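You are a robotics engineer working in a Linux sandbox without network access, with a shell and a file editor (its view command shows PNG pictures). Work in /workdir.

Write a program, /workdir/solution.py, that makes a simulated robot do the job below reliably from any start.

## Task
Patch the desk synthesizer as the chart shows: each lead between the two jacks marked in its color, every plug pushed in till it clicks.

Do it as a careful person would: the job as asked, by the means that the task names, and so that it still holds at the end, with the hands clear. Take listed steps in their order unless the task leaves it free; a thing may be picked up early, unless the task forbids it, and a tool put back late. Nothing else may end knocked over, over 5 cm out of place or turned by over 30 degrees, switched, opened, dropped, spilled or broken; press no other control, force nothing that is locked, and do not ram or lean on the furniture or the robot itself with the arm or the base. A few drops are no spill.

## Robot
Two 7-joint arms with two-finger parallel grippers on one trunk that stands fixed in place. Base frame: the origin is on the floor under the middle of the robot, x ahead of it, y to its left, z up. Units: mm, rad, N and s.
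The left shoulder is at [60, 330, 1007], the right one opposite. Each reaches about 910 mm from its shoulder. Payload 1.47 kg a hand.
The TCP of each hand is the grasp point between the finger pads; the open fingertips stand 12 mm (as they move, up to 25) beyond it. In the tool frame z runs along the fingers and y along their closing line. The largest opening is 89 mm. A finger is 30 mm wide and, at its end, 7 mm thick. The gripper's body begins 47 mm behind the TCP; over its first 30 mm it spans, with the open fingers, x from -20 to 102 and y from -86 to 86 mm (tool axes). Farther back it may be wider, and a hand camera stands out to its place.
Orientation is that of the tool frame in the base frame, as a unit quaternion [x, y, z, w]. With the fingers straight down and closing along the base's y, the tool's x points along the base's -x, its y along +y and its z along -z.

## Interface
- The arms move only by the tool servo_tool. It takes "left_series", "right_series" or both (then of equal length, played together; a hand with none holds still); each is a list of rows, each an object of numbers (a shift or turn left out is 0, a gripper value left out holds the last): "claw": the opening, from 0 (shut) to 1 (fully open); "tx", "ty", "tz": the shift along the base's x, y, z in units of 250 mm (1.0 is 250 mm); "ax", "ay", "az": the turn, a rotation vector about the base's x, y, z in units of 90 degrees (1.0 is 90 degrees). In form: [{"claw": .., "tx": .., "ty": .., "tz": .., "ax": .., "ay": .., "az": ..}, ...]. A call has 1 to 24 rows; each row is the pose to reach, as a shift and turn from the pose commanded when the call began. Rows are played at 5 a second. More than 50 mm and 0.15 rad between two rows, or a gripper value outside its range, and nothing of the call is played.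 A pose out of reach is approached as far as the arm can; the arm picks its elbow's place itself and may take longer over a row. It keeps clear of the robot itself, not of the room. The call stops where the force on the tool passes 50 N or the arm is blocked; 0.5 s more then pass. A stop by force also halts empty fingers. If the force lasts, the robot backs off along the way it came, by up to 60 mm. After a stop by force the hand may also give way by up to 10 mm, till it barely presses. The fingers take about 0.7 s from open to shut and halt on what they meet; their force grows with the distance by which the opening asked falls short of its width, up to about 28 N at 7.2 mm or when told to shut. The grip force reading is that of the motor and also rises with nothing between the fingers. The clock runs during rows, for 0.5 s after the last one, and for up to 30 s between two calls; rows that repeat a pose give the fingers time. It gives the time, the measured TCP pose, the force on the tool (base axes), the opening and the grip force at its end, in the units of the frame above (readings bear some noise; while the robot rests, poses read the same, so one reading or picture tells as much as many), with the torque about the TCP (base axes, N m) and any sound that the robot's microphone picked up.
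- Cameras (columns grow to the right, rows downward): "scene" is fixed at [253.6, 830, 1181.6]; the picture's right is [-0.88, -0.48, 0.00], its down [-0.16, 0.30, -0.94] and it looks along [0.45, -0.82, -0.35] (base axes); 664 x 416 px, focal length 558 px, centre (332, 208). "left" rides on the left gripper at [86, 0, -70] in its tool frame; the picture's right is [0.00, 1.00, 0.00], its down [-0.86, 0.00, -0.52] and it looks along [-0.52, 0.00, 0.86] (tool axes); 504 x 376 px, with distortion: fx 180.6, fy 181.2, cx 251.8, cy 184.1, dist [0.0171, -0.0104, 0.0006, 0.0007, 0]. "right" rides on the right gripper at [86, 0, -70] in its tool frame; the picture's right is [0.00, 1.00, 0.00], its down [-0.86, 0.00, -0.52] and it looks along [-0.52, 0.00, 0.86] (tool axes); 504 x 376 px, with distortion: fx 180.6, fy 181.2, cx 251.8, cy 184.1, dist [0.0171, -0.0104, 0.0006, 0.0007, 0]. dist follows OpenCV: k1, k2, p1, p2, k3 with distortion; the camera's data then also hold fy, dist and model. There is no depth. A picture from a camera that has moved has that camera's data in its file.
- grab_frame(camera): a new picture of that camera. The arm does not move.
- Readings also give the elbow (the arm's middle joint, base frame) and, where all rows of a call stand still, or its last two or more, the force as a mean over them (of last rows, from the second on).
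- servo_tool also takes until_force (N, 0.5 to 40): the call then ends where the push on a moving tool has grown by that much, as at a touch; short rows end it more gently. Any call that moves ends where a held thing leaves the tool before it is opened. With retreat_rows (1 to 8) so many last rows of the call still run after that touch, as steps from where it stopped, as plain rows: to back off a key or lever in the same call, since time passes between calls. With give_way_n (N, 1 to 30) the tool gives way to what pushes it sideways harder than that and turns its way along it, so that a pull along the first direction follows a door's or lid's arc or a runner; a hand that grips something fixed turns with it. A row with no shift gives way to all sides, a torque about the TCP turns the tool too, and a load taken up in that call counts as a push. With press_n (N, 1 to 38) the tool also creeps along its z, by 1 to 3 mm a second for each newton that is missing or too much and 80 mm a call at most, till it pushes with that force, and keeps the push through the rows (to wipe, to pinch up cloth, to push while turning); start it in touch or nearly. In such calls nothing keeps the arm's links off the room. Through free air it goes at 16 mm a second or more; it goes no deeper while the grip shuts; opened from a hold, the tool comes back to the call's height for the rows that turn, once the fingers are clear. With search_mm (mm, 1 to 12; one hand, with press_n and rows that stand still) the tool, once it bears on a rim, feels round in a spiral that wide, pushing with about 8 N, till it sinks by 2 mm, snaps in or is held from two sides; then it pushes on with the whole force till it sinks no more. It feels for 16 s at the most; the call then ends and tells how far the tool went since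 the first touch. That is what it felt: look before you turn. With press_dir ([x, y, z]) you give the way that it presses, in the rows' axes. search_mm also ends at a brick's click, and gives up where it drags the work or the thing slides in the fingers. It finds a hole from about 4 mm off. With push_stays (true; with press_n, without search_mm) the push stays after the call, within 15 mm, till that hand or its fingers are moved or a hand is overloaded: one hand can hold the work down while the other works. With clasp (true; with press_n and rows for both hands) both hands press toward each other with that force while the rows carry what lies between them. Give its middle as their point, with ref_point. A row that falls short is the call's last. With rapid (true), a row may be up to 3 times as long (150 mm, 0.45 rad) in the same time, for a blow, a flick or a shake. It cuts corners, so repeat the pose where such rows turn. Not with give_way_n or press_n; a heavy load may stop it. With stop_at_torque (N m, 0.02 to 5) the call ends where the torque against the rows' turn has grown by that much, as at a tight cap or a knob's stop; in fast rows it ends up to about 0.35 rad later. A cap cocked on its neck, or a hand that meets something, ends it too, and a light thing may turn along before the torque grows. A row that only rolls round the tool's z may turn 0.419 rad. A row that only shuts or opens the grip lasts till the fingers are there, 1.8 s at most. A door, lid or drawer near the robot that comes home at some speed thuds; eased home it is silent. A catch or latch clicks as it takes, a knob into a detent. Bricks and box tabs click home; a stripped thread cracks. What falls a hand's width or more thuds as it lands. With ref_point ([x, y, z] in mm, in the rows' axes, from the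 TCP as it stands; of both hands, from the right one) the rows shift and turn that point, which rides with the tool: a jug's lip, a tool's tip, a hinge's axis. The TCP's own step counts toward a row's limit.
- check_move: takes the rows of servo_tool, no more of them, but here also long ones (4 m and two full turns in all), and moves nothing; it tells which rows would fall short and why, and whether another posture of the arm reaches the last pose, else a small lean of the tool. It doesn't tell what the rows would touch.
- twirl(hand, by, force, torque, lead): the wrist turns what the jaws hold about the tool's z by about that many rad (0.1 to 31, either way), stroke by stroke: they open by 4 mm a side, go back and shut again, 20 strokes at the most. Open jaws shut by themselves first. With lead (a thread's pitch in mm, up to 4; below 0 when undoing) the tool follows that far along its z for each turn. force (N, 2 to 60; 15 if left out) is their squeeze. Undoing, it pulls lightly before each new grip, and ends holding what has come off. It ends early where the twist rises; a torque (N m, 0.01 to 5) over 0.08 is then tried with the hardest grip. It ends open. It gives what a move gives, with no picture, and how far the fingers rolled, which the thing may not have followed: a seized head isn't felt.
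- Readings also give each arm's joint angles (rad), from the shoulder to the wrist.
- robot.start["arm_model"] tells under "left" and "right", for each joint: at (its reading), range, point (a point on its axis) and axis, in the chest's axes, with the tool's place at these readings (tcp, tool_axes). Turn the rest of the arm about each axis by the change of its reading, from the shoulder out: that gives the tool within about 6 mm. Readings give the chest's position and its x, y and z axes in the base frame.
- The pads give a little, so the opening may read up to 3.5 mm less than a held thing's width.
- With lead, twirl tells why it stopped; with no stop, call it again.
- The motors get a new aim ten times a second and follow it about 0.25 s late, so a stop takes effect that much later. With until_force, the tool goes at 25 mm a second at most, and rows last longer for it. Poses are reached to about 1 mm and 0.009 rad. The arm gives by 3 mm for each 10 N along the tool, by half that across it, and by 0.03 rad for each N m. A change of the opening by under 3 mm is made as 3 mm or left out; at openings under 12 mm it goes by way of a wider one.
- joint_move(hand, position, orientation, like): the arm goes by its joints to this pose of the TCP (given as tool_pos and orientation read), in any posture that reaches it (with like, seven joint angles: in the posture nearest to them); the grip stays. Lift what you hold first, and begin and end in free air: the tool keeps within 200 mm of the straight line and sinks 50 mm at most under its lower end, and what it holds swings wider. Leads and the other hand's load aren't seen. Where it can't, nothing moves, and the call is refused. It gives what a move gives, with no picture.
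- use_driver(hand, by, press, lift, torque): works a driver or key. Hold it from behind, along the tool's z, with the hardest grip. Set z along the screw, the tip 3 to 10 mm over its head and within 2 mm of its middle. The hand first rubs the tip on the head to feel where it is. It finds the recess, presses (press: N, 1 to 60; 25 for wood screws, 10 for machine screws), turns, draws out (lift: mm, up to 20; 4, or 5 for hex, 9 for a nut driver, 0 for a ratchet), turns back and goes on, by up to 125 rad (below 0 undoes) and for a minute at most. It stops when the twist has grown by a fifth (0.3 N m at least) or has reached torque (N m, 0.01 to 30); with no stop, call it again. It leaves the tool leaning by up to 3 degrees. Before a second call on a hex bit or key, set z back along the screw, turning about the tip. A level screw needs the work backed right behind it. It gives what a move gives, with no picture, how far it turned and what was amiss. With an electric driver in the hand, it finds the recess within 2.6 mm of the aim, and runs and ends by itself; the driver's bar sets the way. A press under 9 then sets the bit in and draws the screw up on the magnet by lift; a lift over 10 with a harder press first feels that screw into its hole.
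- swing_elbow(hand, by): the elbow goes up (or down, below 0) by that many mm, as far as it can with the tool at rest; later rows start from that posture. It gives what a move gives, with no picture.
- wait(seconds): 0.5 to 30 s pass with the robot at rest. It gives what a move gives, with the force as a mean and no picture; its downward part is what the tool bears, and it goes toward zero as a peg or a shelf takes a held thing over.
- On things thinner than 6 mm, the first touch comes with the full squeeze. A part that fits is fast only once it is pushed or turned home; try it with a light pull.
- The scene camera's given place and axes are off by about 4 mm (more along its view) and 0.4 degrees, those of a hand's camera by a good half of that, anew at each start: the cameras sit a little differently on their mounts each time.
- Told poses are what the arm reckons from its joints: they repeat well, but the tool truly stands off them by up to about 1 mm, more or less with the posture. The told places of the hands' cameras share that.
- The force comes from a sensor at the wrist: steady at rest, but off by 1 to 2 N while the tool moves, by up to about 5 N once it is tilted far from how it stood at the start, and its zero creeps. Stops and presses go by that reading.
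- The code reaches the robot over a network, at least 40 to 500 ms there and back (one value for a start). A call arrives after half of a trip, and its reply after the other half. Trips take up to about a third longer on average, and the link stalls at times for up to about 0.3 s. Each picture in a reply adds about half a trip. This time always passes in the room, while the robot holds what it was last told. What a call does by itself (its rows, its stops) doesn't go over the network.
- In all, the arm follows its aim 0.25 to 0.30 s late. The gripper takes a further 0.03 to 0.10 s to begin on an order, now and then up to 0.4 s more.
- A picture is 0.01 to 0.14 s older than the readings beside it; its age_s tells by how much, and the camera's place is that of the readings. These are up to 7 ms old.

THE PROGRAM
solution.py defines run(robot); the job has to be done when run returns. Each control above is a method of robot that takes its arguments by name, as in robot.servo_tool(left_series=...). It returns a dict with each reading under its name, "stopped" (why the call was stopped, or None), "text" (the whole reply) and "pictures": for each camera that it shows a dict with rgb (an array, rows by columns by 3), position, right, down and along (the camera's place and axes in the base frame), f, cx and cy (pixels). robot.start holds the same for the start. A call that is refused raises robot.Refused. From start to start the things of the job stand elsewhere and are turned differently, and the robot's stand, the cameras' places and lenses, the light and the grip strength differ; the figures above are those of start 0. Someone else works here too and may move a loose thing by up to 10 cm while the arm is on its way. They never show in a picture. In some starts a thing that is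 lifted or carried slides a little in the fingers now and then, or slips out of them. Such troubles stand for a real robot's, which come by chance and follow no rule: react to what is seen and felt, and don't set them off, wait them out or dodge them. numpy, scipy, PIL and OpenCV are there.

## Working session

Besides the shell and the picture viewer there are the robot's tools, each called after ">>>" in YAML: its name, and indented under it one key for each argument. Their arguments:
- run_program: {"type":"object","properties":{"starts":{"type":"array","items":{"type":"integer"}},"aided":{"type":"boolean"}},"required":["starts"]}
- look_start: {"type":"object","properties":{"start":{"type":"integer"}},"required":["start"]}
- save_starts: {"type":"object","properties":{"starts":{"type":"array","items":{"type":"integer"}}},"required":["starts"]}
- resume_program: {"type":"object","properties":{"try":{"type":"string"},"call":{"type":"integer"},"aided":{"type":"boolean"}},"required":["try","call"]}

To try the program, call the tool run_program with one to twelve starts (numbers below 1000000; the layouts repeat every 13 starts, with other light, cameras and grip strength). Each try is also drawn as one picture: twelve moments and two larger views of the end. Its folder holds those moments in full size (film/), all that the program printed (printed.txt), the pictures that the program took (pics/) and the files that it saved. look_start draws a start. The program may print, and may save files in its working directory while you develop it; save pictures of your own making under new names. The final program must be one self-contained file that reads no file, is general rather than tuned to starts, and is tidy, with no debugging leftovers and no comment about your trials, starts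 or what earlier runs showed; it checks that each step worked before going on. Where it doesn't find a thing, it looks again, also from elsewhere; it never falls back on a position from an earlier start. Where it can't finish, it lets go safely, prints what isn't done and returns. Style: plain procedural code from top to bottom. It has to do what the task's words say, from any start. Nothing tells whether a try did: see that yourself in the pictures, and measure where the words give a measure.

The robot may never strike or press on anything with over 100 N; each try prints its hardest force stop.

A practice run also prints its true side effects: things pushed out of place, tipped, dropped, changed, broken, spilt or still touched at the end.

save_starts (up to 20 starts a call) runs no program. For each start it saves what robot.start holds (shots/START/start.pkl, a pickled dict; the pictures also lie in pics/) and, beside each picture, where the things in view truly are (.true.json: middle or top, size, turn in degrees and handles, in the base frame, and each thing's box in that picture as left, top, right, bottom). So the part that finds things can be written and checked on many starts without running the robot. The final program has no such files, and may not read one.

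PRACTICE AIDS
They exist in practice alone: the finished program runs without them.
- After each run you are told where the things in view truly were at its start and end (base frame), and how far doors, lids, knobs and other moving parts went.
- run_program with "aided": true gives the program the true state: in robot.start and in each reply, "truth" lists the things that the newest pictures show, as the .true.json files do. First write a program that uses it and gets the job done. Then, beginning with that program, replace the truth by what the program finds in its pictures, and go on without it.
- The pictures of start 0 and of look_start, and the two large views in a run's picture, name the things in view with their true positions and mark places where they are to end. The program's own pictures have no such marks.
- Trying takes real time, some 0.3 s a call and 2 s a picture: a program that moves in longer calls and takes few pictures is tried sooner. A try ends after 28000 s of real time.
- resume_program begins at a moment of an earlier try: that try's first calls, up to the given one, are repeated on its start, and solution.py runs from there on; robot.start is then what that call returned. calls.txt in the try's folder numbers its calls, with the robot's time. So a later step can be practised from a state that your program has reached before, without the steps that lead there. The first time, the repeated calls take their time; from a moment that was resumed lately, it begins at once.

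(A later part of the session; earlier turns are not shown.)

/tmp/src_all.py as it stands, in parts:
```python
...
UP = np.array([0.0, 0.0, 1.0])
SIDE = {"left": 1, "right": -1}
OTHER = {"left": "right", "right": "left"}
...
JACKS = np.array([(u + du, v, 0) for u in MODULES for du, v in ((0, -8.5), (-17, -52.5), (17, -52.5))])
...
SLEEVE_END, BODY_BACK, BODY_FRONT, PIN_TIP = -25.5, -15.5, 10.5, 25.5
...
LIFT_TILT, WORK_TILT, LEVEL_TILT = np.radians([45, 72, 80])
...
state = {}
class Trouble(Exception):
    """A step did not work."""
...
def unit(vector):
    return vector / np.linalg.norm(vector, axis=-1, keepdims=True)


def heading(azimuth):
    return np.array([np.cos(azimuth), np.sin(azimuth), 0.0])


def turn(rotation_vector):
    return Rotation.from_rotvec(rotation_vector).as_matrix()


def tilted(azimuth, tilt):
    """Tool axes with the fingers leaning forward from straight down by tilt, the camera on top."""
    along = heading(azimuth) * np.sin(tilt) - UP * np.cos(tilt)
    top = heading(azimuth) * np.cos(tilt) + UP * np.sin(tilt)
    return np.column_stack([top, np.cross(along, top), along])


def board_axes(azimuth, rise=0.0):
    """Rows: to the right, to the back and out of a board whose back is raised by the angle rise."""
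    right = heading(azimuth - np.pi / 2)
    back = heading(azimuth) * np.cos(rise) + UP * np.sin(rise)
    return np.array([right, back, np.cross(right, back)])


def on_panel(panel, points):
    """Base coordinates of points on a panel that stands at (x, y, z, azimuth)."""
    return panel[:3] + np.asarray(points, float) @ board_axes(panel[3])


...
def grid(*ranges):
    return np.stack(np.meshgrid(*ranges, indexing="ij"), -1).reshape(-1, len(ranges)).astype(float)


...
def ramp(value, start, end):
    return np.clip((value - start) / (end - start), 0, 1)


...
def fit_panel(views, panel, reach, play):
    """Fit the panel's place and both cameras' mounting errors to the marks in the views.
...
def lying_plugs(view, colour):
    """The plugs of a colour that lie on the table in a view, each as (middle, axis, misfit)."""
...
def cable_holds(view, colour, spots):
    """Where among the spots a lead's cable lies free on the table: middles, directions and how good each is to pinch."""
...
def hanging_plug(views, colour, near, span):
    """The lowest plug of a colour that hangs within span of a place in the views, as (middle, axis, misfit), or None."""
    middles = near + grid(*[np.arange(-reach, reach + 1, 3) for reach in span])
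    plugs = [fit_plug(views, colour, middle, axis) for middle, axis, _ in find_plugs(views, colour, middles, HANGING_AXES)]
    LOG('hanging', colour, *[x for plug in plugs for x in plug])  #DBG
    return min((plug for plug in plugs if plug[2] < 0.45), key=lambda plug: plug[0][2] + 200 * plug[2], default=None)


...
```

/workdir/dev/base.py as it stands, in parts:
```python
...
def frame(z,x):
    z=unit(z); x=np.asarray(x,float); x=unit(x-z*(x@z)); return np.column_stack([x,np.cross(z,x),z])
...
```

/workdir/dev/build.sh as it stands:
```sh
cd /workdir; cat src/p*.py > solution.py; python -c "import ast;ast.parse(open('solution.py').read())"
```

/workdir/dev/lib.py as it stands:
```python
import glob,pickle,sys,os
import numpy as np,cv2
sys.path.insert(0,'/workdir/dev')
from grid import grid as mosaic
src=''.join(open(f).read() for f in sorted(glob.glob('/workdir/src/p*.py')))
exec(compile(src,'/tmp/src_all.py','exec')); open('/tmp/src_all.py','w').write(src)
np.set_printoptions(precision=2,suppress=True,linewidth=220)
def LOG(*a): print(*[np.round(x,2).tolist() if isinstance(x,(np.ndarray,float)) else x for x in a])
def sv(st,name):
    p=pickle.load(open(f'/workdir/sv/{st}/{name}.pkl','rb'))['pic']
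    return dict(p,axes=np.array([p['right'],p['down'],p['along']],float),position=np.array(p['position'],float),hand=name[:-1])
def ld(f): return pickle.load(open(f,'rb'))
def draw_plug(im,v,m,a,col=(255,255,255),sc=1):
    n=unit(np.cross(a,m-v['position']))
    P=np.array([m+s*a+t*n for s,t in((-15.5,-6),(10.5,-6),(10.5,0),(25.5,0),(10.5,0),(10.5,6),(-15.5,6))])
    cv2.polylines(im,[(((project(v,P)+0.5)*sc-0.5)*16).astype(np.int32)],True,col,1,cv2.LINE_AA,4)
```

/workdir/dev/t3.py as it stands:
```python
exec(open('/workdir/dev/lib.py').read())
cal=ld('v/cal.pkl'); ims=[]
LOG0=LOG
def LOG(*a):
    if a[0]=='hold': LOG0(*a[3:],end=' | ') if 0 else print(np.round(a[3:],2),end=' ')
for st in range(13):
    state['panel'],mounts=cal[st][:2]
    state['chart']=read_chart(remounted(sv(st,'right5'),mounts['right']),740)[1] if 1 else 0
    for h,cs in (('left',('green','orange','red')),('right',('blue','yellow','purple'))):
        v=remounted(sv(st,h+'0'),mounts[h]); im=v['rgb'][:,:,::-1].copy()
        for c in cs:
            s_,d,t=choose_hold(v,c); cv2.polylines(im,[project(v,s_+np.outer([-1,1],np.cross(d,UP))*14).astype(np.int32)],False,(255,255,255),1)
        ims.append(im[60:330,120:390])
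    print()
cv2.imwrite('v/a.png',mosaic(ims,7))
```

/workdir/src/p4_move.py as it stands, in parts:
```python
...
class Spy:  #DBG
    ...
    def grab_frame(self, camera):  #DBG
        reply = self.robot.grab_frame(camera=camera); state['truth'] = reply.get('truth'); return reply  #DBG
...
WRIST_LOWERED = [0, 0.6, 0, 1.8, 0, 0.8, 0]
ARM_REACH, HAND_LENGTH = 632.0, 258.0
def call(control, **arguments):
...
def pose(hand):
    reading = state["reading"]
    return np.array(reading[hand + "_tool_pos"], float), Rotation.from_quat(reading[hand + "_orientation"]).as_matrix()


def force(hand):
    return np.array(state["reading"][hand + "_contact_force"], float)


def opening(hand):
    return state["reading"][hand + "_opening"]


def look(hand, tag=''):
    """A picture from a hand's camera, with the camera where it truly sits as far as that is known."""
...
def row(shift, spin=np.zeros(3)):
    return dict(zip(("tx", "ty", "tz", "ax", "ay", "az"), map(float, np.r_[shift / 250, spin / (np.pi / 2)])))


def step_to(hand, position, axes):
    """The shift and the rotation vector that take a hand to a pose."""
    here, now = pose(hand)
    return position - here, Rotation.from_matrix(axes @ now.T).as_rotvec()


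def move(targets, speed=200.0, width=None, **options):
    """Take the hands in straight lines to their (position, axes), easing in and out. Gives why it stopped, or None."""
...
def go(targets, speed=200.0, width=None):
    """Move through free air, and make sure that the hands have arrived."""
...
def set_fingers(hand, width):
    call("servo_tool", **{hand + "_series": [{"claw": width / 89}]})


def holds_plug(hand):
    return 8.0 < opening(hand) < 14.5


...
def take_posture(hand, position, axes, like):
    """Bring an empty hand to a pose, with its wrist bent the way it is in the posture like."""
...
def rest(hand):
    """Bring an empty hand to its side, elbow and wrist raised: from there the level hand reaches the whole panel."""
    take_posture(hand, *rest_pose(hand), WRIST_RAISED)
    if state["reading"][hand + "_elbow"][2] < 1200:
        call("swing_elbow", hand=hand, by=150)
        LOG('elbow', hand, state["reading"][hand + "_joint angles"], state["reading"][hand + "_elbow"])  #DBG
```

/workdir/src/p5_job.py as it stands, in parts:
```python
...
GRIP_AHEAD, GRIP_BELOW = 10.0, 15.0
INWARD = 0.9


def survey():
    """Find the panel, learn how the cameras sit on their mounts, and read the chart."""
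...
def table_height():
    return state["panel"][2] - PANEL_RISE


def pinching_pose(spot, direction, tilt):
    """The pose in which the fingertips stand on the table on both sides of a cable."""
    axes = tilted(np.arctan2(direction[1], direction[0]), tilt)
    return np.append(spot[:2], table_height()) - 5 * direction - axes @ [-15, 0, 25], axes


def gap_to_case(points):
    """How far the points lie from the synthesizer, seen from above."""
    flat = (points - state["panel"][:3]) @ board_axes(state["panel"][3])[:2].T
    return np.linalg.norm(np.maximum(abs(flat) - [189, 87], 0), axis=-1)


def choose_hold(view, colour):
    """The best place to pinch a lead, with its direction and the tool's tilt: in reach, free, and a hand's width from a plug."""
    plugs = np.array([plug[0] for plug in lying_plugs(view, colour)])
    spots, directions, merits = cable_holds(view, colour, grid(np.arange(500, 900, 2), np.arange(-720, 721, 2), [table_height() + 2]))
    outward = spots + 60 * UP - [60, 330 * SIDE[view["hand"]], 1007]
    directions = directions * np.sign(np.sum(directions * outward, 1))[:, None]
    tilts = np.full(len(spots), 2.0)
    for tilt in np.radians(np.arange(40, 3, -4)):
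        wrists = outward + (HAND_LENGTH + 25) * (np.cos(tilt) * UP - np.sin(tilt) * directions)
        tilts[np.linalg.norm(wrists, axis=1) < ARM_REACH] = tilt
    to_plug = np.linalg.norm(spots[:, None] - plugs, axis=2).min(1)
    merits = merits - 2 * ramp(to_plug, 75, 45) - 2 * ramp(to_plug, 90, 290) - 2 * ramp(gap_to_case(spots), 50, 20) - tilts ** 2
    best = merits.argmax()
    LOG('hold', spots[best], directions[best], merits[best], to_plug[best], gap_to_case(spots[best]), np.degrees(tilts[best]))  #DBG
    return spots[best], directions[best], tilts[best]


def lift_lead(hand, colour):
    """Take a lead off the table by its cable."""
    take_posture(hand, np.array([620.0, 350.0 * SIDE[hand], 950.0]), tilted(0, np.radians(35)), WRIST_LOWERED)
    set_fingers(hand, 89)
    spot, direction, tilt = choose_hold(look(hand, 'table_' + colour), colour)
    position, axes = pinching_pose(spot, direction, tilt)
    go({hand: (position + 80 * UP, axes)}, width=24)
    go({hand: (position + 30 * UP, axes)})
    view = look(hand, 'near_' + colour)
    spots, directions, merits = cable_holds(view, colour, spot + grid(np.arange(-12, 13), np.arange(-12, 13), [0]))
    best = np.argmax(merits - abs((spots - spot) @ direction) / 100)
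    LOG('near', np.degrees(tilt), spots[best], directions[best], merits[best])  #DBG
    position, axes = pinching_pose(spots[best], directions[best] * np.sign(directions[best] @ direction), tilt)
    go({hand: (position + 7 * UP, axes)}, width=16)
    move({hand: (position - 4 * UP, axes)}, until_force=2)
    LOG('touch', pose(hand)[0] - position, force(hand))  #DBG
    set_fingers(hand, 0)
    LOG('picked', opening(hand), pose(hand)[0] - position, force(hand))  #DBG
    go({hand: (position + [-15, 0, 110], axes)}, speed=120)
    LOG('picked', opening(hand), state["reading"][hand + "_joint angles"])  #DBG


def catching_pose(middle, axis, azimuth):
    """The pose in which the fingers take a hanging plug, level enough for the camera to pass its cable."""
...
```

```bash
cd /workdir && cp -r src src_v1 && python - <<'E'
s=open('src/p5_job.py').read()
a=s.index('def choose_hold'); 
head=s[:a]
head=head.replace('INWARD = 0.9\n','''
# Where a pinched cable lies in the tool frame.
PINCH = np.array([-5.0, 0.0, 22.0])
''')
new='''def choose_hold(view, colour):
    """The best place to pinch a lead, with its direction and the tool's tilt: in reach, free, and a third along it."""
    plugs = np.array([plug[0] for plug in lying_plugs(view, colour)])
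    spots, directions, merits = cable_holds(view, colour, grid(np.arange(490, 900, 2), np.arange(-720, 721, 2), [table_height() + 2]))
    outward = spots + 60 * UP - shoulder(view["hand"])
    directions = directions * np.sign(np.sum(directions * outward, 1))[:, None]
    tilts = np.full(len(spots), 2.0)
    for tilt in np.radians(np.arange(40, 3, -4)):
        wrists = outward + (HAND_LENGTH + 25) * (np.cos(tilt) * UP - np.sin(tilt) * directions)
        tilts[np.linalg.norm(wrists, axis=1) < ARM_REACH] = tilt
    to_plug = np.linalg.norm(spots[:, None] - plugs, axis=2).min(1)
    merits = merits - 2 * ramp(abs(to_plug - 138), 5, 70) - 2 * ramp(gap_to_case(spots), 50, 20) - tilts ** 2
    best = merits.argmax()
    LOG('hold', spots[best], directions[best], merits[best], to_plug[best], gap_to_case(spots[best]), np.degrees(tilts[best]))  #DBG
    return spots[best], directions[best], tilts[best]


def lift_lead(hand, colour):
    """Take a lead off the table by its cable."""
    take_posture(hand, np.array([620.0, 350.0 * SIDE[hand], 950.0]), tilted(0, np.radians(35)), WRIST_LOWERED)
    set_fingers(hand, 89)
    spot, direction, tilt = choose_hold(look(hand, 'table_' + colour), colour)
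    position, axes = pinching_pose(spot, direction, tilt)
    go({hand: (position + 80 * UP, axes)}, width=24)
    go({hand: (position + 30 * UP, axes)})
    view = look(hand, 'near_' + colour)
    spots, directions, merits = cable_holds(view, colour, spot + grid(np.arange(-12, 13), np.arange(-12, 13), [0]))
    best = np.argmax(merits - abs((spots - spot) @ direction) / 100)
    LOG('near', np.degrees(tilt), spots[best], directions[best], merits[best])  #DBG
    position, axes = pinching_pose(spots[best], directions[best] * np.sign(directions[best] @ direction), tilt)
    go({hand: (position + 7 * UP, axes)}, width=16)
    move({hand: (position - 4 * UP, axes)}, until_force=2)
    LOG('touch', pose(hand)[0] - position, force(hand))  #DBG
    set_fingers(hand, 0)
    LOG('picked', opening(hand), pose(hand)[0] - position, force(hand))  #DBG
    go({hand: (position + 45 * UP, axes)}, speed=100)
    outward = np.clip(280 - gap_to_case(position), 0, 190) * SIDE[hand]
    go({hand: holding_pose(hand, np.array([600.0, position[1] + outward, 830.0]), 0)}, speed=120)
    LOG('picked', opening(hand), force(hand), state["reading"][hand + "_joint angles"])  #DBG
    for height in (1000.0, 1240.0):
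        go({hand: holding_pose(hand, np.array([620.0, 330.0 * SIDE[hand], height]))})
    go({hand: holding_pose(hand, np.array([650.0, 30.0 * SIDE[hand], 1240.0]))}, speed=150)
    LOG('lifted', opening(hand), force(hand), state["reading"][hand + "_joint angles"])  #DBG


def holding_pose(hand, point, roll=1):
    """The pose in which a hand holds its pinched cable at a point, with the shorter end toward the other hand."""
    azimuth = np.radians(-30 * SIDE[hand]) * roll
    for tilt in np.radians(np.arange(30, 76, 3)):
        axes = tilted(azimuth, tilt)
        if np.linalg.norm(point - shoulder(hand) - (HAND_LENGTH + PINCH[2]) * axes[:, 2]) < ARM_REACH - 10:
            break
    across = unit(np.cross(axes[:, 2], heading(np.radians(-80 * SIDE[hand]) * roll)))
    axes = np.column_stack([np.cross(across, axes[:, 2]), across, axes[:, 2]])
    return point - axes @ PINCH, axes


def pinch_point(hand):
    position, axes = pose(hand)
    return position + axes @ PINCH


def catching_pose(middle, axis, azimuth):
    """The pose in which the fingers take a hanging plug, level enough for the camera to pass its cable."""
    lean = np.cross(-UP, axis)
    leaning = turn(lean * np.arcsin(np.linalg.norm(lean)) / max(np.linalg.norm(lean), 1e-9))
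    tilt = WORK_TILT + np.clip(-axis @ heading(azimuth), 0, 0.1)
    return middle + leaning @ (GRIP_BELOW * UP - GRIP_AHEAD * heading(azimuth)), leaning @ tilted(azimuth, tilt)


def watching_pose(place, azimuth, distance):
    return place - distance * heading(azimuth) + (10 + 0.25 * distance) * UP, tilted(azimuth, LEVEL_TILT)


def watch(hand, place, azimuth, distance, tag=''):
    """A picture of a place from the given side, with the TCP that far from it."""
    go({hand: watching_pose(place, azimuth, distance)}, width=70)
    return look(hand, tag)


def find_hanging(hand, colour, place, span, azimuth):
    """Middle and axis of the lowest plug that hangs within span of a place, once it is still."""
    for attempt in range(5):
        views = [watch(hand, place, azimuth + swing * (1 + attempt % 2 / 3), 120, 'far_' + colour) for swing in (0.3, -0.3)]
        plug = hanging_plug(views, colour, place, span)
        if plug and plug[2] < 0.25:
            views = [watch(hand, plug[0], azimuth + swing, 65, 'close_' + colour) for swing in (-0.4, 0.4, 0)]
            plug = hanging_plug(views, colour, plug[0], (24, 24, 15))
            if plug and plug[2] < 0.13 + 0.03 * attempt:
                return plug[:2]
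        call("wait", seconds=2)
    raise Trouble("no hanging plug is to be seen")


def catch(hand, colour, place, span):
    """Take the plug that hangs near a place. Gives how far its sleeve's end is from the other hand's pinch."""
    azimuth = -0.7 * SIDE[hand]
    middle, axis = find_hanging(hand, colour, place, span, azimuth)
    snap(OTHER[hand], 'hang_' + colour)  #DBG
    position, axes = catching_pose(middle, axis, azimuth)
    go({hand: (position - 45 * heading(azimuth), axes)}, width=30)
    go({hand: (position, axes)}, speed=100)
    set_fingers(hand, 0)
    position, axes = pose(hand)
    LOG('caught', opening(hand), (middle - position) @ axes, axis @ axes, 'from pinch', middle - pinch_point(OTHER[hand]), axis)  #DBG
    if not holds_plug(hand):
        raise Trouble("the fingers missed the plug")
    state["held"][hand] = (middle - position) @ axes * [1, 0, 1], unit(axis @ axes * [1, 0, 1])
    look(hand, 'held_' + colour)  #DBG
    return np.linalg.norm(middle + SLEEVE_END * axis - pinch_point(OTHER[hand]))


def snap(hand, tag):  #DBG
    state["robot"].robot.grab_frame(camera="scene")  #DBG
    look(hand, tag)  #DBG
#DBG
#DBG
def plug_pose(hand, tip, azimuth):
    """The pose in which a hand holds its plug upright with the pin's tip at a place."""
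    middle, axis = state["held"][hand]
    axes = tilted(azimuth, np.arctan2(-axis[0], axis[2]))
    return tip + PIN_TIP * UP - axes @ middle, axes


def work_azimuth(hand, jack):
    """The side from which a hand comes to a jack: from the front, as far as the arm reaches."""
    for inward in np.radians([15, 20, 25, 30, 35]):
        azimuth = state["panel"][3] * 0.5 - SIDE[hand] * inward
        wrist = on_panel(state["panel"], JACKS[jack] + 26 * UP) - (HAND_LENGTH + GRIP_AHEAD) * tilted(azimuth, WORK_TILT)[:, 2]
        if np.linalg.norm(wrist - shoulder(hand)) < ARM_REACH - 15:
            break
    return azimuth


def push_home(hand, seat):
    """Push the plug straight down its jack till it clicks, giving way to side forces."""
    free, axes = state["free"], pose(hand)[1]
    for _ in range(16):
        load = force(hand) - free
        spin = step_to(hand, pose(hand)[0], axes)[1]
        shift = np.array([0.2 * load[0], 0.2 * load[1], -3.5])
        reading = call("servo_tool", **{hand + "_series": [row(shift / 2, spin / 2), row(shift, spin)]})
        LOG('push', pose(hand)[0] - seat, force(hand) - free, np.degrees(step_to(hand, pose(hand)[0], axes)[1]))  #DBG
        if reading.get("heard") or force(hand)[2] - free[2] > 36:
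            break
    for _ in range(5):
        load = force(hand) - free
        if np.linalg.norm(load) < 4:
            break
        call("servo_tool", **{hand + "_series": [row(load * [0.2, 0.2, 0.5])]})
        LOG('ease', pose(hand)[0] - seat, force(hand) - free)  #DBG


def over_panel(right, back, up):
    """A direction given in the panel's axes."""
    return unit(np.array([right, back, up], float) @ board_axes(state["panel"][3]))


def apex(start, length, way, tether=None):
    """Where to hold a cable that runs from start, as nearly along way as a tether (place, length) allows."""
    for share in np.linspace(0, 1, 41) if tether else [0]:
        point = start + length * unit((1 - share) * way + (share * unit(tether[0] - start) if tether else 0))
        if not tether or np.linalg.norm(point - tether[0]) < tether[1]:
            break
    return point


def sleeve_top(jack):
    return on_panel(state["panel"], JACKS[jack] + (BODY_FRONT - SLEEVE_END) * UP)


def insert(hand, jack, colour, length, tether):
    """Set the held plug into a jack, push it home and let it go, while the other hand keeps its cable up."""
    holder = OTHER[hand]
    azimuth = work_azimuth(hand, jack)
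    hole = on_panel(state["panel"], JACKS[jack])
    way = over_panel(0.3 * SIDE[hand], 0.2, 1) if tether else over_panel(0.1 * SIDE[hand], 0.12, 1)
    for height, rise, speed in ((max(pose(hand)[0][2] - hole[2] - 110, 70), 15, 150), (50, 15, 150), (12, -12, 100)):
        go({hand: plug_pose(hand, hole + height * UP, azimuth),
            holder: holding_pose(holder, apex(sleeve_top(jack) + (height + rise) * UP, length - 5, way, tether))}, speed=speed)
    if not holds_plug(hand):
        raise Trouble("the plug has slipped out")
    view = look(hand, 'hover_' + colour)
    snap(holder, 'side_' + colour)  #DBG
    panel, errors, count = fit_panel([view], state["panel"], 5, 0.2)
    hole = on_panel(panel, JACKS[jack])
    LOG(state['reading'][hand + '_joint angles'], state['reading'][holder + '_joint angles'], force(holder))  #DBG
    LOG('hole', hole, hole - on_panel(state["panel"], JACKS[jack]), count)  #DBG
    for _ in range(2):
        move({hand: plug_pose(hand, hole + 3 * UP, azimuth)})
    call("wait", seconds=0.5)
    state["free"] = force(hand)
    seat = plug_pose(hand, hole - 15 * UP, azimuth)
    LOG('over', pose(hand)[0] - seat[0])  #DBG
    move({hand: plug_pose(hand, hole - 8 * UP, azimuth)}, speed=20, until_force=6)
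    LOG('down', pose(hand)[0] - seat[0], force(hand) - state["free"])  #DBG
    if pose(hand)[0][2] - seat[0][2] > 11.5:
        call("servo_tool", **{hand + "_series": [{}] * 10}, press_n=9, search_mm=5, press_dir=[0, 0, -1])
        LOG('search', pose(hand)[0] - seat[0], force(hand) - state["free"], state["reading"]["text"][:0])  #DBG
    push_home(hand, seat[0])
    del state["held"][hand]
    set_fingers(hand, 20)
    position, axes = pose(hand)
    go({hand: (position - 45 * heading(azimuth) + 8 * UP, axes)}, speed=100)
    look(hand, 'done_' + colour)  #DBG
    go({hand: (position - 110 * heading(azimuth) + 70 * UP, axes)})


def patch_lead(colour, jacks, holder):
    hand = OTHER[holder]
    lift_lead(holder, colour)
    first, second = jacks[::SIDE[holder]]
    long = catch(hand, colour, pinch_point(holder) + [0, 20 * SIDE[holder], -215], (80, 80, 80))
    insert(hand, first, colour, long, None)
    offset = np.array([-15 * SIDE[hand], -70 - JACKS[first, 1], 0])
    offset[2] = np.sqrt((long - 5) ** 2 - offset @ offset)
    point = apex(sleeve_top(first), long - 5, over_panel(*offset))
    place = point + [0, 35 * SIDE[hand], -(325 - long)]
    go({holder: holding_pose(holder, point), hand: watching_pose(place, -0.7 * SIDE[hand] + 0.3, 120)}, speed=120)
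    short = catch(hand, colour, place, (60, 60, 42))
    LOG('legs', long, short)  #DBG
    tether = sleeve_top(first), long - 5
    insert(hand, second, colour, short, tether)
    go({holder: holding_pose(holder, apex(sleeve_top(second), short - 5, over_panel(0.3 * SIDE[hand], 1, 0.45), tether))}, speed=100)
    snap(hand, 'laid_' + colour)  #DBG
    set_fingers(holder, 30)
    position, axes = pose(holder)
    go({holder: (position - 40 * axes[:, 2] + 40 * UP, axes)}, speed=100)
    go({holder: holding_pose(holder, np.array([640.0, 300.0 * SIDE[holder], 1020.0]), 0)})
    snap(hand, 'end_' + colour)  #DBG
    rest(hand)


def run(robot):
    state.update(robot=robot, reading=robot.start, mounts={hand: np.zeros(6) for hand in SIDE}, held={})
    state["robot"] = Spy(robot)  #DBG
    patch = survey()
    for colour, hand in (("blue", "right"), ("green", "left"), ("red", "left"), ("yellow", "right"), ("purple", "right"), ("orange", "left"))[:3]:
        try:
            rest(OTHER[hand])
            patch_lead(colour, patch[colour], hand)
        except Exception as why:
            import traceback
            LOG('TROUBLE', colour, repr(why), opening('left'), opening('right'), traceback.format_exc()[-600:])
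            snap('left', 'trouble')
            snap('right', 'trouble')
            return
'''
open('src/p5_job.py','w').write(head+new)
s=open('src/p4_move.py').read()
s=s.replace('def force(hand):','''def shoulder(hand):
    return np.array([60.0, 330.0 * SIDE[hand], 1007.0])


def force(hand):''')
open('src/p4_move.py','w').write(s)
E
sh dev/build.sh; python dev/t3.py
```

```text
[  0.95 135.63  63.14   4.  ] [  0.79 134.38 213.6    4.  ] [  0.95 138.54 106.24   4.  ] [  0.82 138.55 193.04  12.  ] [  0.72 134.17  53.37   4.  ] [  0.97 142.27 143.26   4.  ] 
[  0.27 134.21  42.9    8.  ] [  0.68 143.62 169.06   4.  ] [  0.9  135.39  98.56   4.  ] [  0.95 138.03 288.26   4.  ] [  0.6  137.33  75.43   4.  ] [  0.96 139.57 181.64   4.  ] 
[  0.47 141.39 148.6    4.  ] [  0.66 128.18 349.23   4.  ] [  0.84 135.96  68.3    4.  ] [  0.91 137.77 137.58   8.  ] [  0.89 135.53  62.1    4.  ] [  0.95 139.99 113.3    4.  ] 
[  0.47 135.16  42.82   4.  ] [  0.67 140.15 156.73   4.  ] [  0.85 141.17 145.56   4.  ] [  0.01 129.32 101.35   4.  ] [  0.6  135.83 116.18   4.  ] [  0.97 139.66 172.07   4.  ] 
[  0.97 135.22 102.     4.  ] [  0.4  141.87 200.31   4.  ] [  0.02 118.18 140.37   8.  ] [  0.79 134.27 225.71   8.  ] [  0.82 135.06  66.26   4.  ] [  0.88 137.67 166.06   4.  ] 
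[  0.81 132.2  123.31   4.  ] [  0.43 138.9  207.26   4.  ] [  0.8  133.41 246.39   4.  ] [  0.95 140.37 155.79   4.  ] [  0.58 137.86 134.94   4.  ] [  0.77 133.27 135.95   4.  ] 
[  0.24 137.61  47.21   4.  ] [  0.63 132.12 243.53   4.  ] [  0.88 133.65  66.38   4.  ] [  0.94 134.19 194.67   4.  ] [ -0.03 141.74  42.03   4.  ] [  0.99 141.84  97.9    4.  ] 
[  0.72 135.48  57.92   8.  ] [  0.69 132.71  94.49   4.  ] [  0.41 133.33  65.19  12.  ] [  0.03 115.13 265.73   4.  ] [  0.7  141.8   74.85   4.  ] [  0.93 142.92 120.98   4.  ] 
[ -0.29 140.22  36.91   4.  ] [  0.63 141.28 264.17   8.  ] [ -0.23 116.76 130.05  12.  ] [  0.74 135.25 174.26   8.  ] [  0.66 134.15  68.9    4.  ] [  0.74 141.26 122.45   4.  ] 
[  0.87 142.4   54.99   4.  ] [  0.78 141.61 120.27   8.  ] [  0.93 136.58 188.88   4.  ] [  0.9  143.37 213.72  12.  ] [  0.54 140.54  71.78   4.  ] [  0.98 141.15 155.92   4.  ] 
[  0.48 131.38  43.56   4.  ] [  0.64 137.14 245.95   4.  ] [  0.75 140.54 111.95   4.  ] [  0.9  134.22 210.44  12.  ] [  0.38 128.95  86.52   4.  ] [  0.95 142.73 128.31   4.  ] 
[  0.89 133.63  52.2    4.  ] [  0.39 124.25 211.64   4.  ] [  0.92 142.98 147.22   4.  ] [  0.55 126.56 154.67  16.  ] [  0.55 139.97 115.76   4.  ] [  0.89 135.41 234.18   4.  ] 
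[  0.93 133.73  56.75   4.  ] [  0.7  132.62 320.55   4.  ] [  0.9  143.44 182.7    4.  ] [  0.92 137.32 143.89   4.  ] [  0.55 137.96  83.23   4.  ] [  0.74 134.75 274.59  12.  ] 
```

View /workdir/v/a.png

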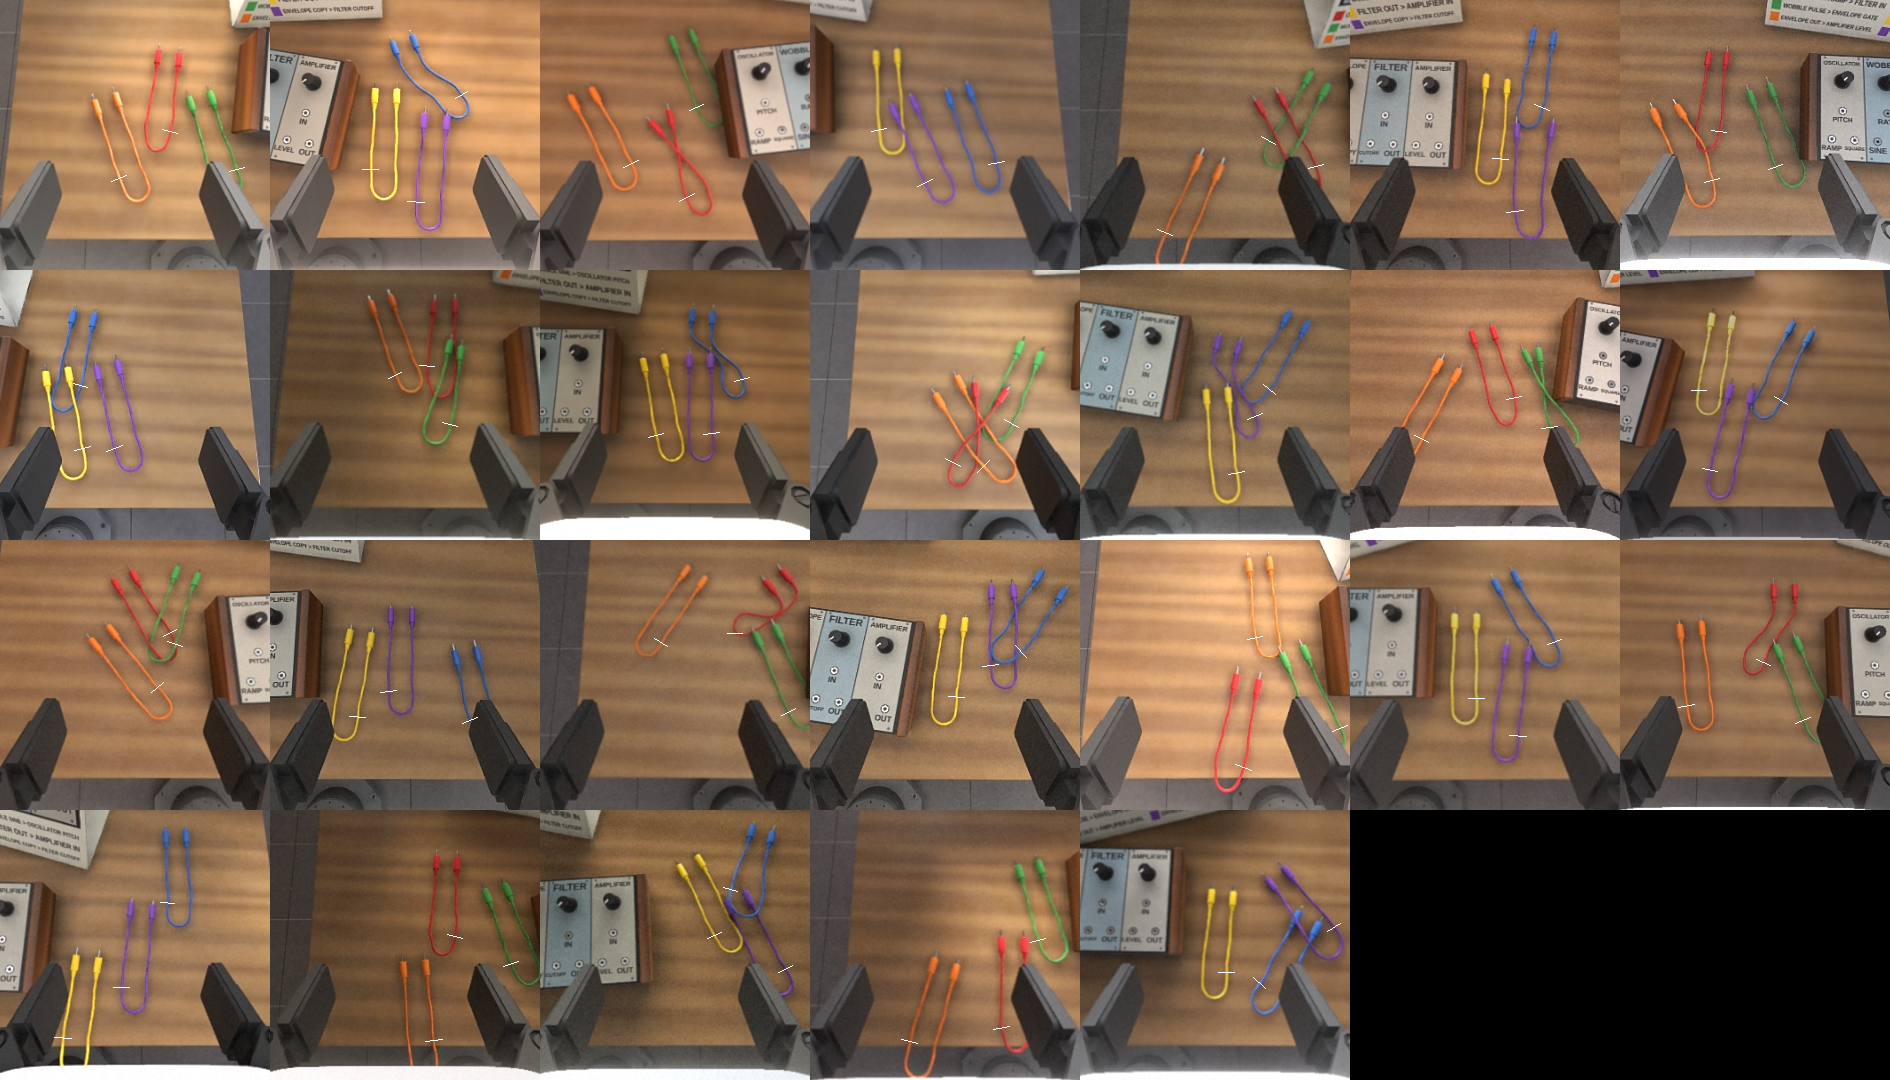

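>>> run_program:
  starts: [0,1,4,8]
  aided: true

```text
start 0: the program ran to its end; ended at 435 s after 340 calls; force stops 0; side effects: none; picture: runs/029_start0/film.png
truly, at the start (base frame, mm): red patch lead middle [697.0, 275.0, 743.0]; red plug middle [804.0, 279.0, 746.0], turned -99.0 degrees; red plug middle [798.0, 239.0, 746.0], turned -99.0 degrees; blue patch lead middle [739.0, -392.0, 743.0]; blue plug middle [829.0, -352.0, 746.0], turned -70.0 degrees; green patch lead middle [617.0, 174.0, 743.0]; green plug middle [713.0, 221.0, 746.0], turned -75.0 degrees; green plug middle [723.0, 182.0, 746.0], turned -75.0 degrees; yellow patch lead middle [617.0, -297.0, 743.0]; yellow plug middle [722.0, -319.0, 746.0], turned -91.0 degrees; orange patch lead middle [613.0, 339.0, 743.0]; orange plug middle [705.0, 393.0, 746.0], turned -70.0 degrees; orange plug middle [719.0, 356.0, 746.0], turned -70.0 degrees; purple patch lead middle [570.0, -378.0, 743.0]; purple plug middle [677.0, -369.0, 746.0], turned -96.0 degrees; purple plug middle [673.0, -409.0, 746.0], turned -96.0 degrees
truly, at the end (base frame, mm): red patch lead middle [713.0, -3.0, 882.0]; red plug middle [686.0, 109.0, 808.0], turned -128.0 degrees; red plug middle [691.0, -116.0, 808.0], turned -123.0 degrees; blue patch lead middle [745.0, 56.0, 879.0]; blue plug middle [674.0, 43.0, 808.0], turned 115.0 degrees; blue plug middle [726.0, 85.0, 808.0], turned 113.0 degrees; green patch lead middle [739.0, -15.0, 863.0]; green plug middle [668.0, 9.0, 808.0], turned -126.0 degrees; green plug middle [702.0, -49.0, 808.0], turned -129.0 degrees; yellow patch lead middle [617.0, -297.0, 743.0]; yellow plug middle [723.0, -279.0, 746.0], turned -91.0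 degrees; yellow plug middle [722.0, -319.0, 746.0], turned -91.0 degrees; orange patch lead middle [612.0, 340.0, 743.0]; orange plug middle [705.0, 393.0, 746.0], turned -70.0 degrees; orange plug middle [717.0, 359.0, 746.0], turned -72.0 degrees; purple patch lead middle [570.0, -377.0, 743.0]
truly, parts that move: wobble knob turns from 0 (shut) to 270 (open) degrees: 0 at the start, 0 to 0 on the way, 0 at the end; oscillator knob turns from 0 (shut) to 270 (open) degrees: 0 at the start, 0 to 0 on the way, 0 at the end; envelope knob turns from 0 (shut) to 270 (open) degrees: 0 at the start, 0 to 0 on the way, 0 at the end; amplifier knob turns from 0 (shut) to 270 (open) degrees: 0 at the start, 0 to 0 on the way, 0 at the end; filter knob turns from 0 (shut) to 270 (open) degrees: 0 at the start, 0 to 0 on the way, 0 at the end

start 1: the program ran to its end; ended at 433 s after 349 calls; force stops 0; side effects: none; picture: runs/029_start1/film.png
truly, at the start (base frame, mm): red patch lead middle [587.0, 303.0, 745.0]; red plug middle [670.0, 361.0, 746.0], turned 132.0 degrees; red plug middle [687.0, 333.0, 747.0], turned 103.0 degrees; blue patch lead middle [626.0, -397.0, 743.0]; blue plug middle [719.0, -345.0, 746.0], turned -71.0 degrees; blue plug middle [732.0, -383.0, 746.0], turned -71.0 degrees; green patch lead middle [738.0, 272.0, 743.0]; green plug middle [829.0, 327.0, 746.0], turned -70.0 degrees; green plug middle [843.0, 290.0, 746.0], turned -70.0 degrees; yellow patch lead middle [694.0, -238.0, 743.0]; yellow plug middle [796.0, -208.0, 746.0], turned -85.0 degrees; yellow plug middle [800.0, -248.0, 746.0], turned -85.0 degrees; orange patch lead middle [630.0, 439.0, 743.0]; orange plug middle [714.0, 509.0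, 746.0], turned -59.0 degrees; orange plug middle [729.0, 471.0, 746.0], turned -59.0 degrees; purple patch lead middle [607.0, -308.0, 743.0]
truly, at the end (base frame, mm): red patch lead middle [714.0, 98.0, 876.0]; red plug middle [652.0, 200.0, 808.0], turned -120.0 degrees; red plug middle [720.0, -15.0, 808.0], turned -93.0 degrees; blue patch lead middle [736.0, 150.0, 862.0]; blue plug middle [659.0, 132.0, 808.0], turned 127.0 degrees; blue plug middle [697.0, 188.0, 808.0], turned 121.0 degrees; green patch lead middle [737.0, 100.0, 860.0]; green plug middle [712.0, 52.0, 808.0], turned 112.0 degrees; green plug middle [663.0, 99.0, 808.0], turned 54.0 degrees; yellow patch lead middle [694.0, -238.0, 743.0]; yellow plug middle [796.0, -208.0, 746.0], turned -85.0 degrees; yellow plug middle [800.0, -248.0, 746.0], turned -85.0 degrees; orange patch lead middle [630.0, 439.0, 743.0]; orange plug middle [714.0, 509.0, 746.0], turned -59.0 degrees; orange plug middle [729.0, 471.0, 746.0], turned -59.0 degrees; purple patch lead middle [607.0, -308.0, 743.0]
truly, parts that move: oscillator knob turns from 0 (shut) to 270 (open) degrees: 0 at the start, 0 to 0 on the way, 0 at the end; wobble knob turns from 0 (shut) to 270 (open) degrees: 0 at the start, 0 to 0 on the way, 0 at the end; envelope knob turns from 0 (shut) to 270 (open) degrees: 0 at the start, 0 to 0 on the way, 0 at the end; amplifier knob turns from 0 (shut) to 270 (open) degrees: 0 at the start, 0 to 0 on the way, 0 at the end; filter knob turns from 0 (shut) to 270 (open) degrees: 0 at the start, 0 to 0 on the way, 0 at the end

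start 4: the program ran to its end; ended at 462 s after 359 calls; force stops 0; side effects: none; picture: runs/029_start4/film.png
truly, at the start (base frame, mm): red patch lead middle [736.0, 255.0, 743.0]; red plug middle [839.0, 268.0, 746.0], turned -97.0 degrees; red plug middle [840.0, 227.0, 746.0], turned -93.0 degrees; blue patch lead middle [730.0, -423.0, 743.0]; blue plug middle [824.0, -370.0, 746.0], turned -96.0 degrees; blue plug middle [820.0, -410.0, 746.0], turned -96.0 degrees; green patch lead middle [651.0, 256.0, 744.0]; green plug middle [758.0, 241.0, 746.0], turned -104.0 degrees; green plug middle [747.0, 221.0, 746.0], turned -98.0 degrees; yellow patch lead middle [625.0, -318.0, 743.0]; yellow plug middle [732.0, -317.0, 746.0], turned -79.0 degrees; orange patch lead middle [746.0, 333.0, 743.0]; orange plug middle [838.0, 387.0, 746.0], turned -71.0 degrees; orange plug middle [852.0, 349.0, 746.0], turned -71.0 degrees; purple patch lead middle [628.0, -383.0, 743.0]; purple plug middle [733.0, -363.0, 746.0], turned -90.0 degrees
truly, at the end (base frame, mm): red patch lead middle [687.0, 0.0, 879.0]; red plug middle [635.0, 106.0, 808.0], turned -130.0 degrees; red plug middle [678.0, -115.0, 809.0], turned -118.0 degrees; blue patch lead middle [699.0, 68.0, 880.0]; blue plug middle [635.0, 38.0, 808.0], turned 122.0 degrees; blue plug middle [679.0, 89.0, 808.0], turned 115.0 degrees; green patch lead middle [707.0, -8.0, 869.0]; green plug middle [678.0, -47.0, 808.0], turned 87.0 degrees; green plug middle [635.0, 4.0, 808.0], turned 60.0 degrees; yellow patch lead middle [625.0, -318.0, 743.0]; yellow plug middle [724.0, -277.0, 746.0], turned -79.0 degrees; yellow plug middle [732.0, -317.0, 746.0], turned -79.0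 degrees; orange patch lead middle [739.0, 355.0, 743.0]; orange plug middle [839.0, 387.0, 746.0], turned -80.0 degrees; orange plug middle [848.0, 349.0, 746.0], turned -85.0 degrees; purple patch lead middle [628.0, -382.0, 743.0]
truly, parts that move: oscillator knob turns from 0 (shut) to 270 (open) degrees: 0 at the start, 0 to 0 on the way, 0 at the end; wobble knob turns from 0 (shut) to 270 (open) degrees: 0 at the start, 0 to 0 on the way, 0 at the end; filter knob turns from 0 (shut) to 270 (open) degrees: 0 at the start, 0 to 0 on the way, 0 at the end; envelope knob turns from 0 (shut) to 270 (open) degrees: 0 at the start, 0 to 0 on the way, 0 at the end; amplifier knob turns from 0 (shut) to 270 (open) degrees: 0 at the start, 0 to 0 on the way, 0 at the end

start 8: the program ran to its end; ended at 248 s after 176 calls; force stops 0; side effects: none; picture: runs/029_start8/film.png
truly, at the start (base frame, mm): red patch lead middle [768.0, 152.0, 743.0]; red plug middle [827.0, 146.0, 746.0], turned -56.0 degrees; red plug middle [849.0, 112.0, 746.0], turned -56.0 degrees; blue patch lead middle [737.0, -472.0, 744.0]; blue plug middle [840.0, -512.0, 746.0], turned -123.0 degrees; blue plug middle [804.0, -553.0, 746.0], turned -125.0 degrees; green patch lead middle [630.0, 118.0, 743.0]; green plug middle [721.0, 174.0, 746.0], turned -69.0 degrees; green plug middle [735.0, 137.0, 746.0], turned -69.0 degrees; yellow patch lead middle [644.0, -336.0, 743.0]; yellow plug middle [751.0, -330.0, 746.0], turned -97.0 degrees; yellow plug middle [746.0, -369.0, 746.0], turned -97.0 degrees; orange patch lead middle [756.0, 347.0, 743.0]; orange plug middle [855.0, 306.0, 746.0], turned -124.0 degrees; orange plug middle [833.0, 272.0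, 746.0], turned -124.0 degrees; purple patch lead middle [706.0, -440.0, 743.0]
truly, at the end (base frame, mm): red patch lead middle [768.0, 152.0, 743.0]; red plug middle [827.0, 146.0, 746.0], turned -56.0 degrees; red plug middle [849.0, 112.0, 746.0], turned -56.0 degrees; blue patch lead middle [704.0, -12.0, 880.0]; blue plug middle [632.0, -10.0, 809.0], turned 115.0 degrees; blue plug middle [683.0, 34.0, 808.0], turned 103.0 degrees; green patch lead middle [630.0, 118.0, 743.0]; green plug middle [721.0, 174.0, 746.0], turned -69.0 degrees; green plug middle [735.0, 137.0, 746.0], turned -69.0 degrees; yellow patch lead middle [644.0, -336.0, 743.0]; yellow plug middle [751.0, -330.0, 746.0], turned -97.0 degrees; yellow plug middle [746.0, -369.0, 746.0], turned -97.0 degrees; orange patch lead middle [756.0, 347.0, 743.0]; orange plug middle [855.0, 306.0, 746.0], turned -124.0 degrees; orange plug middle [833.0, 272.0, 746.0], turned -124.0 degrees; purple patch lead middle [683.0, -424.0, 743.0]
```

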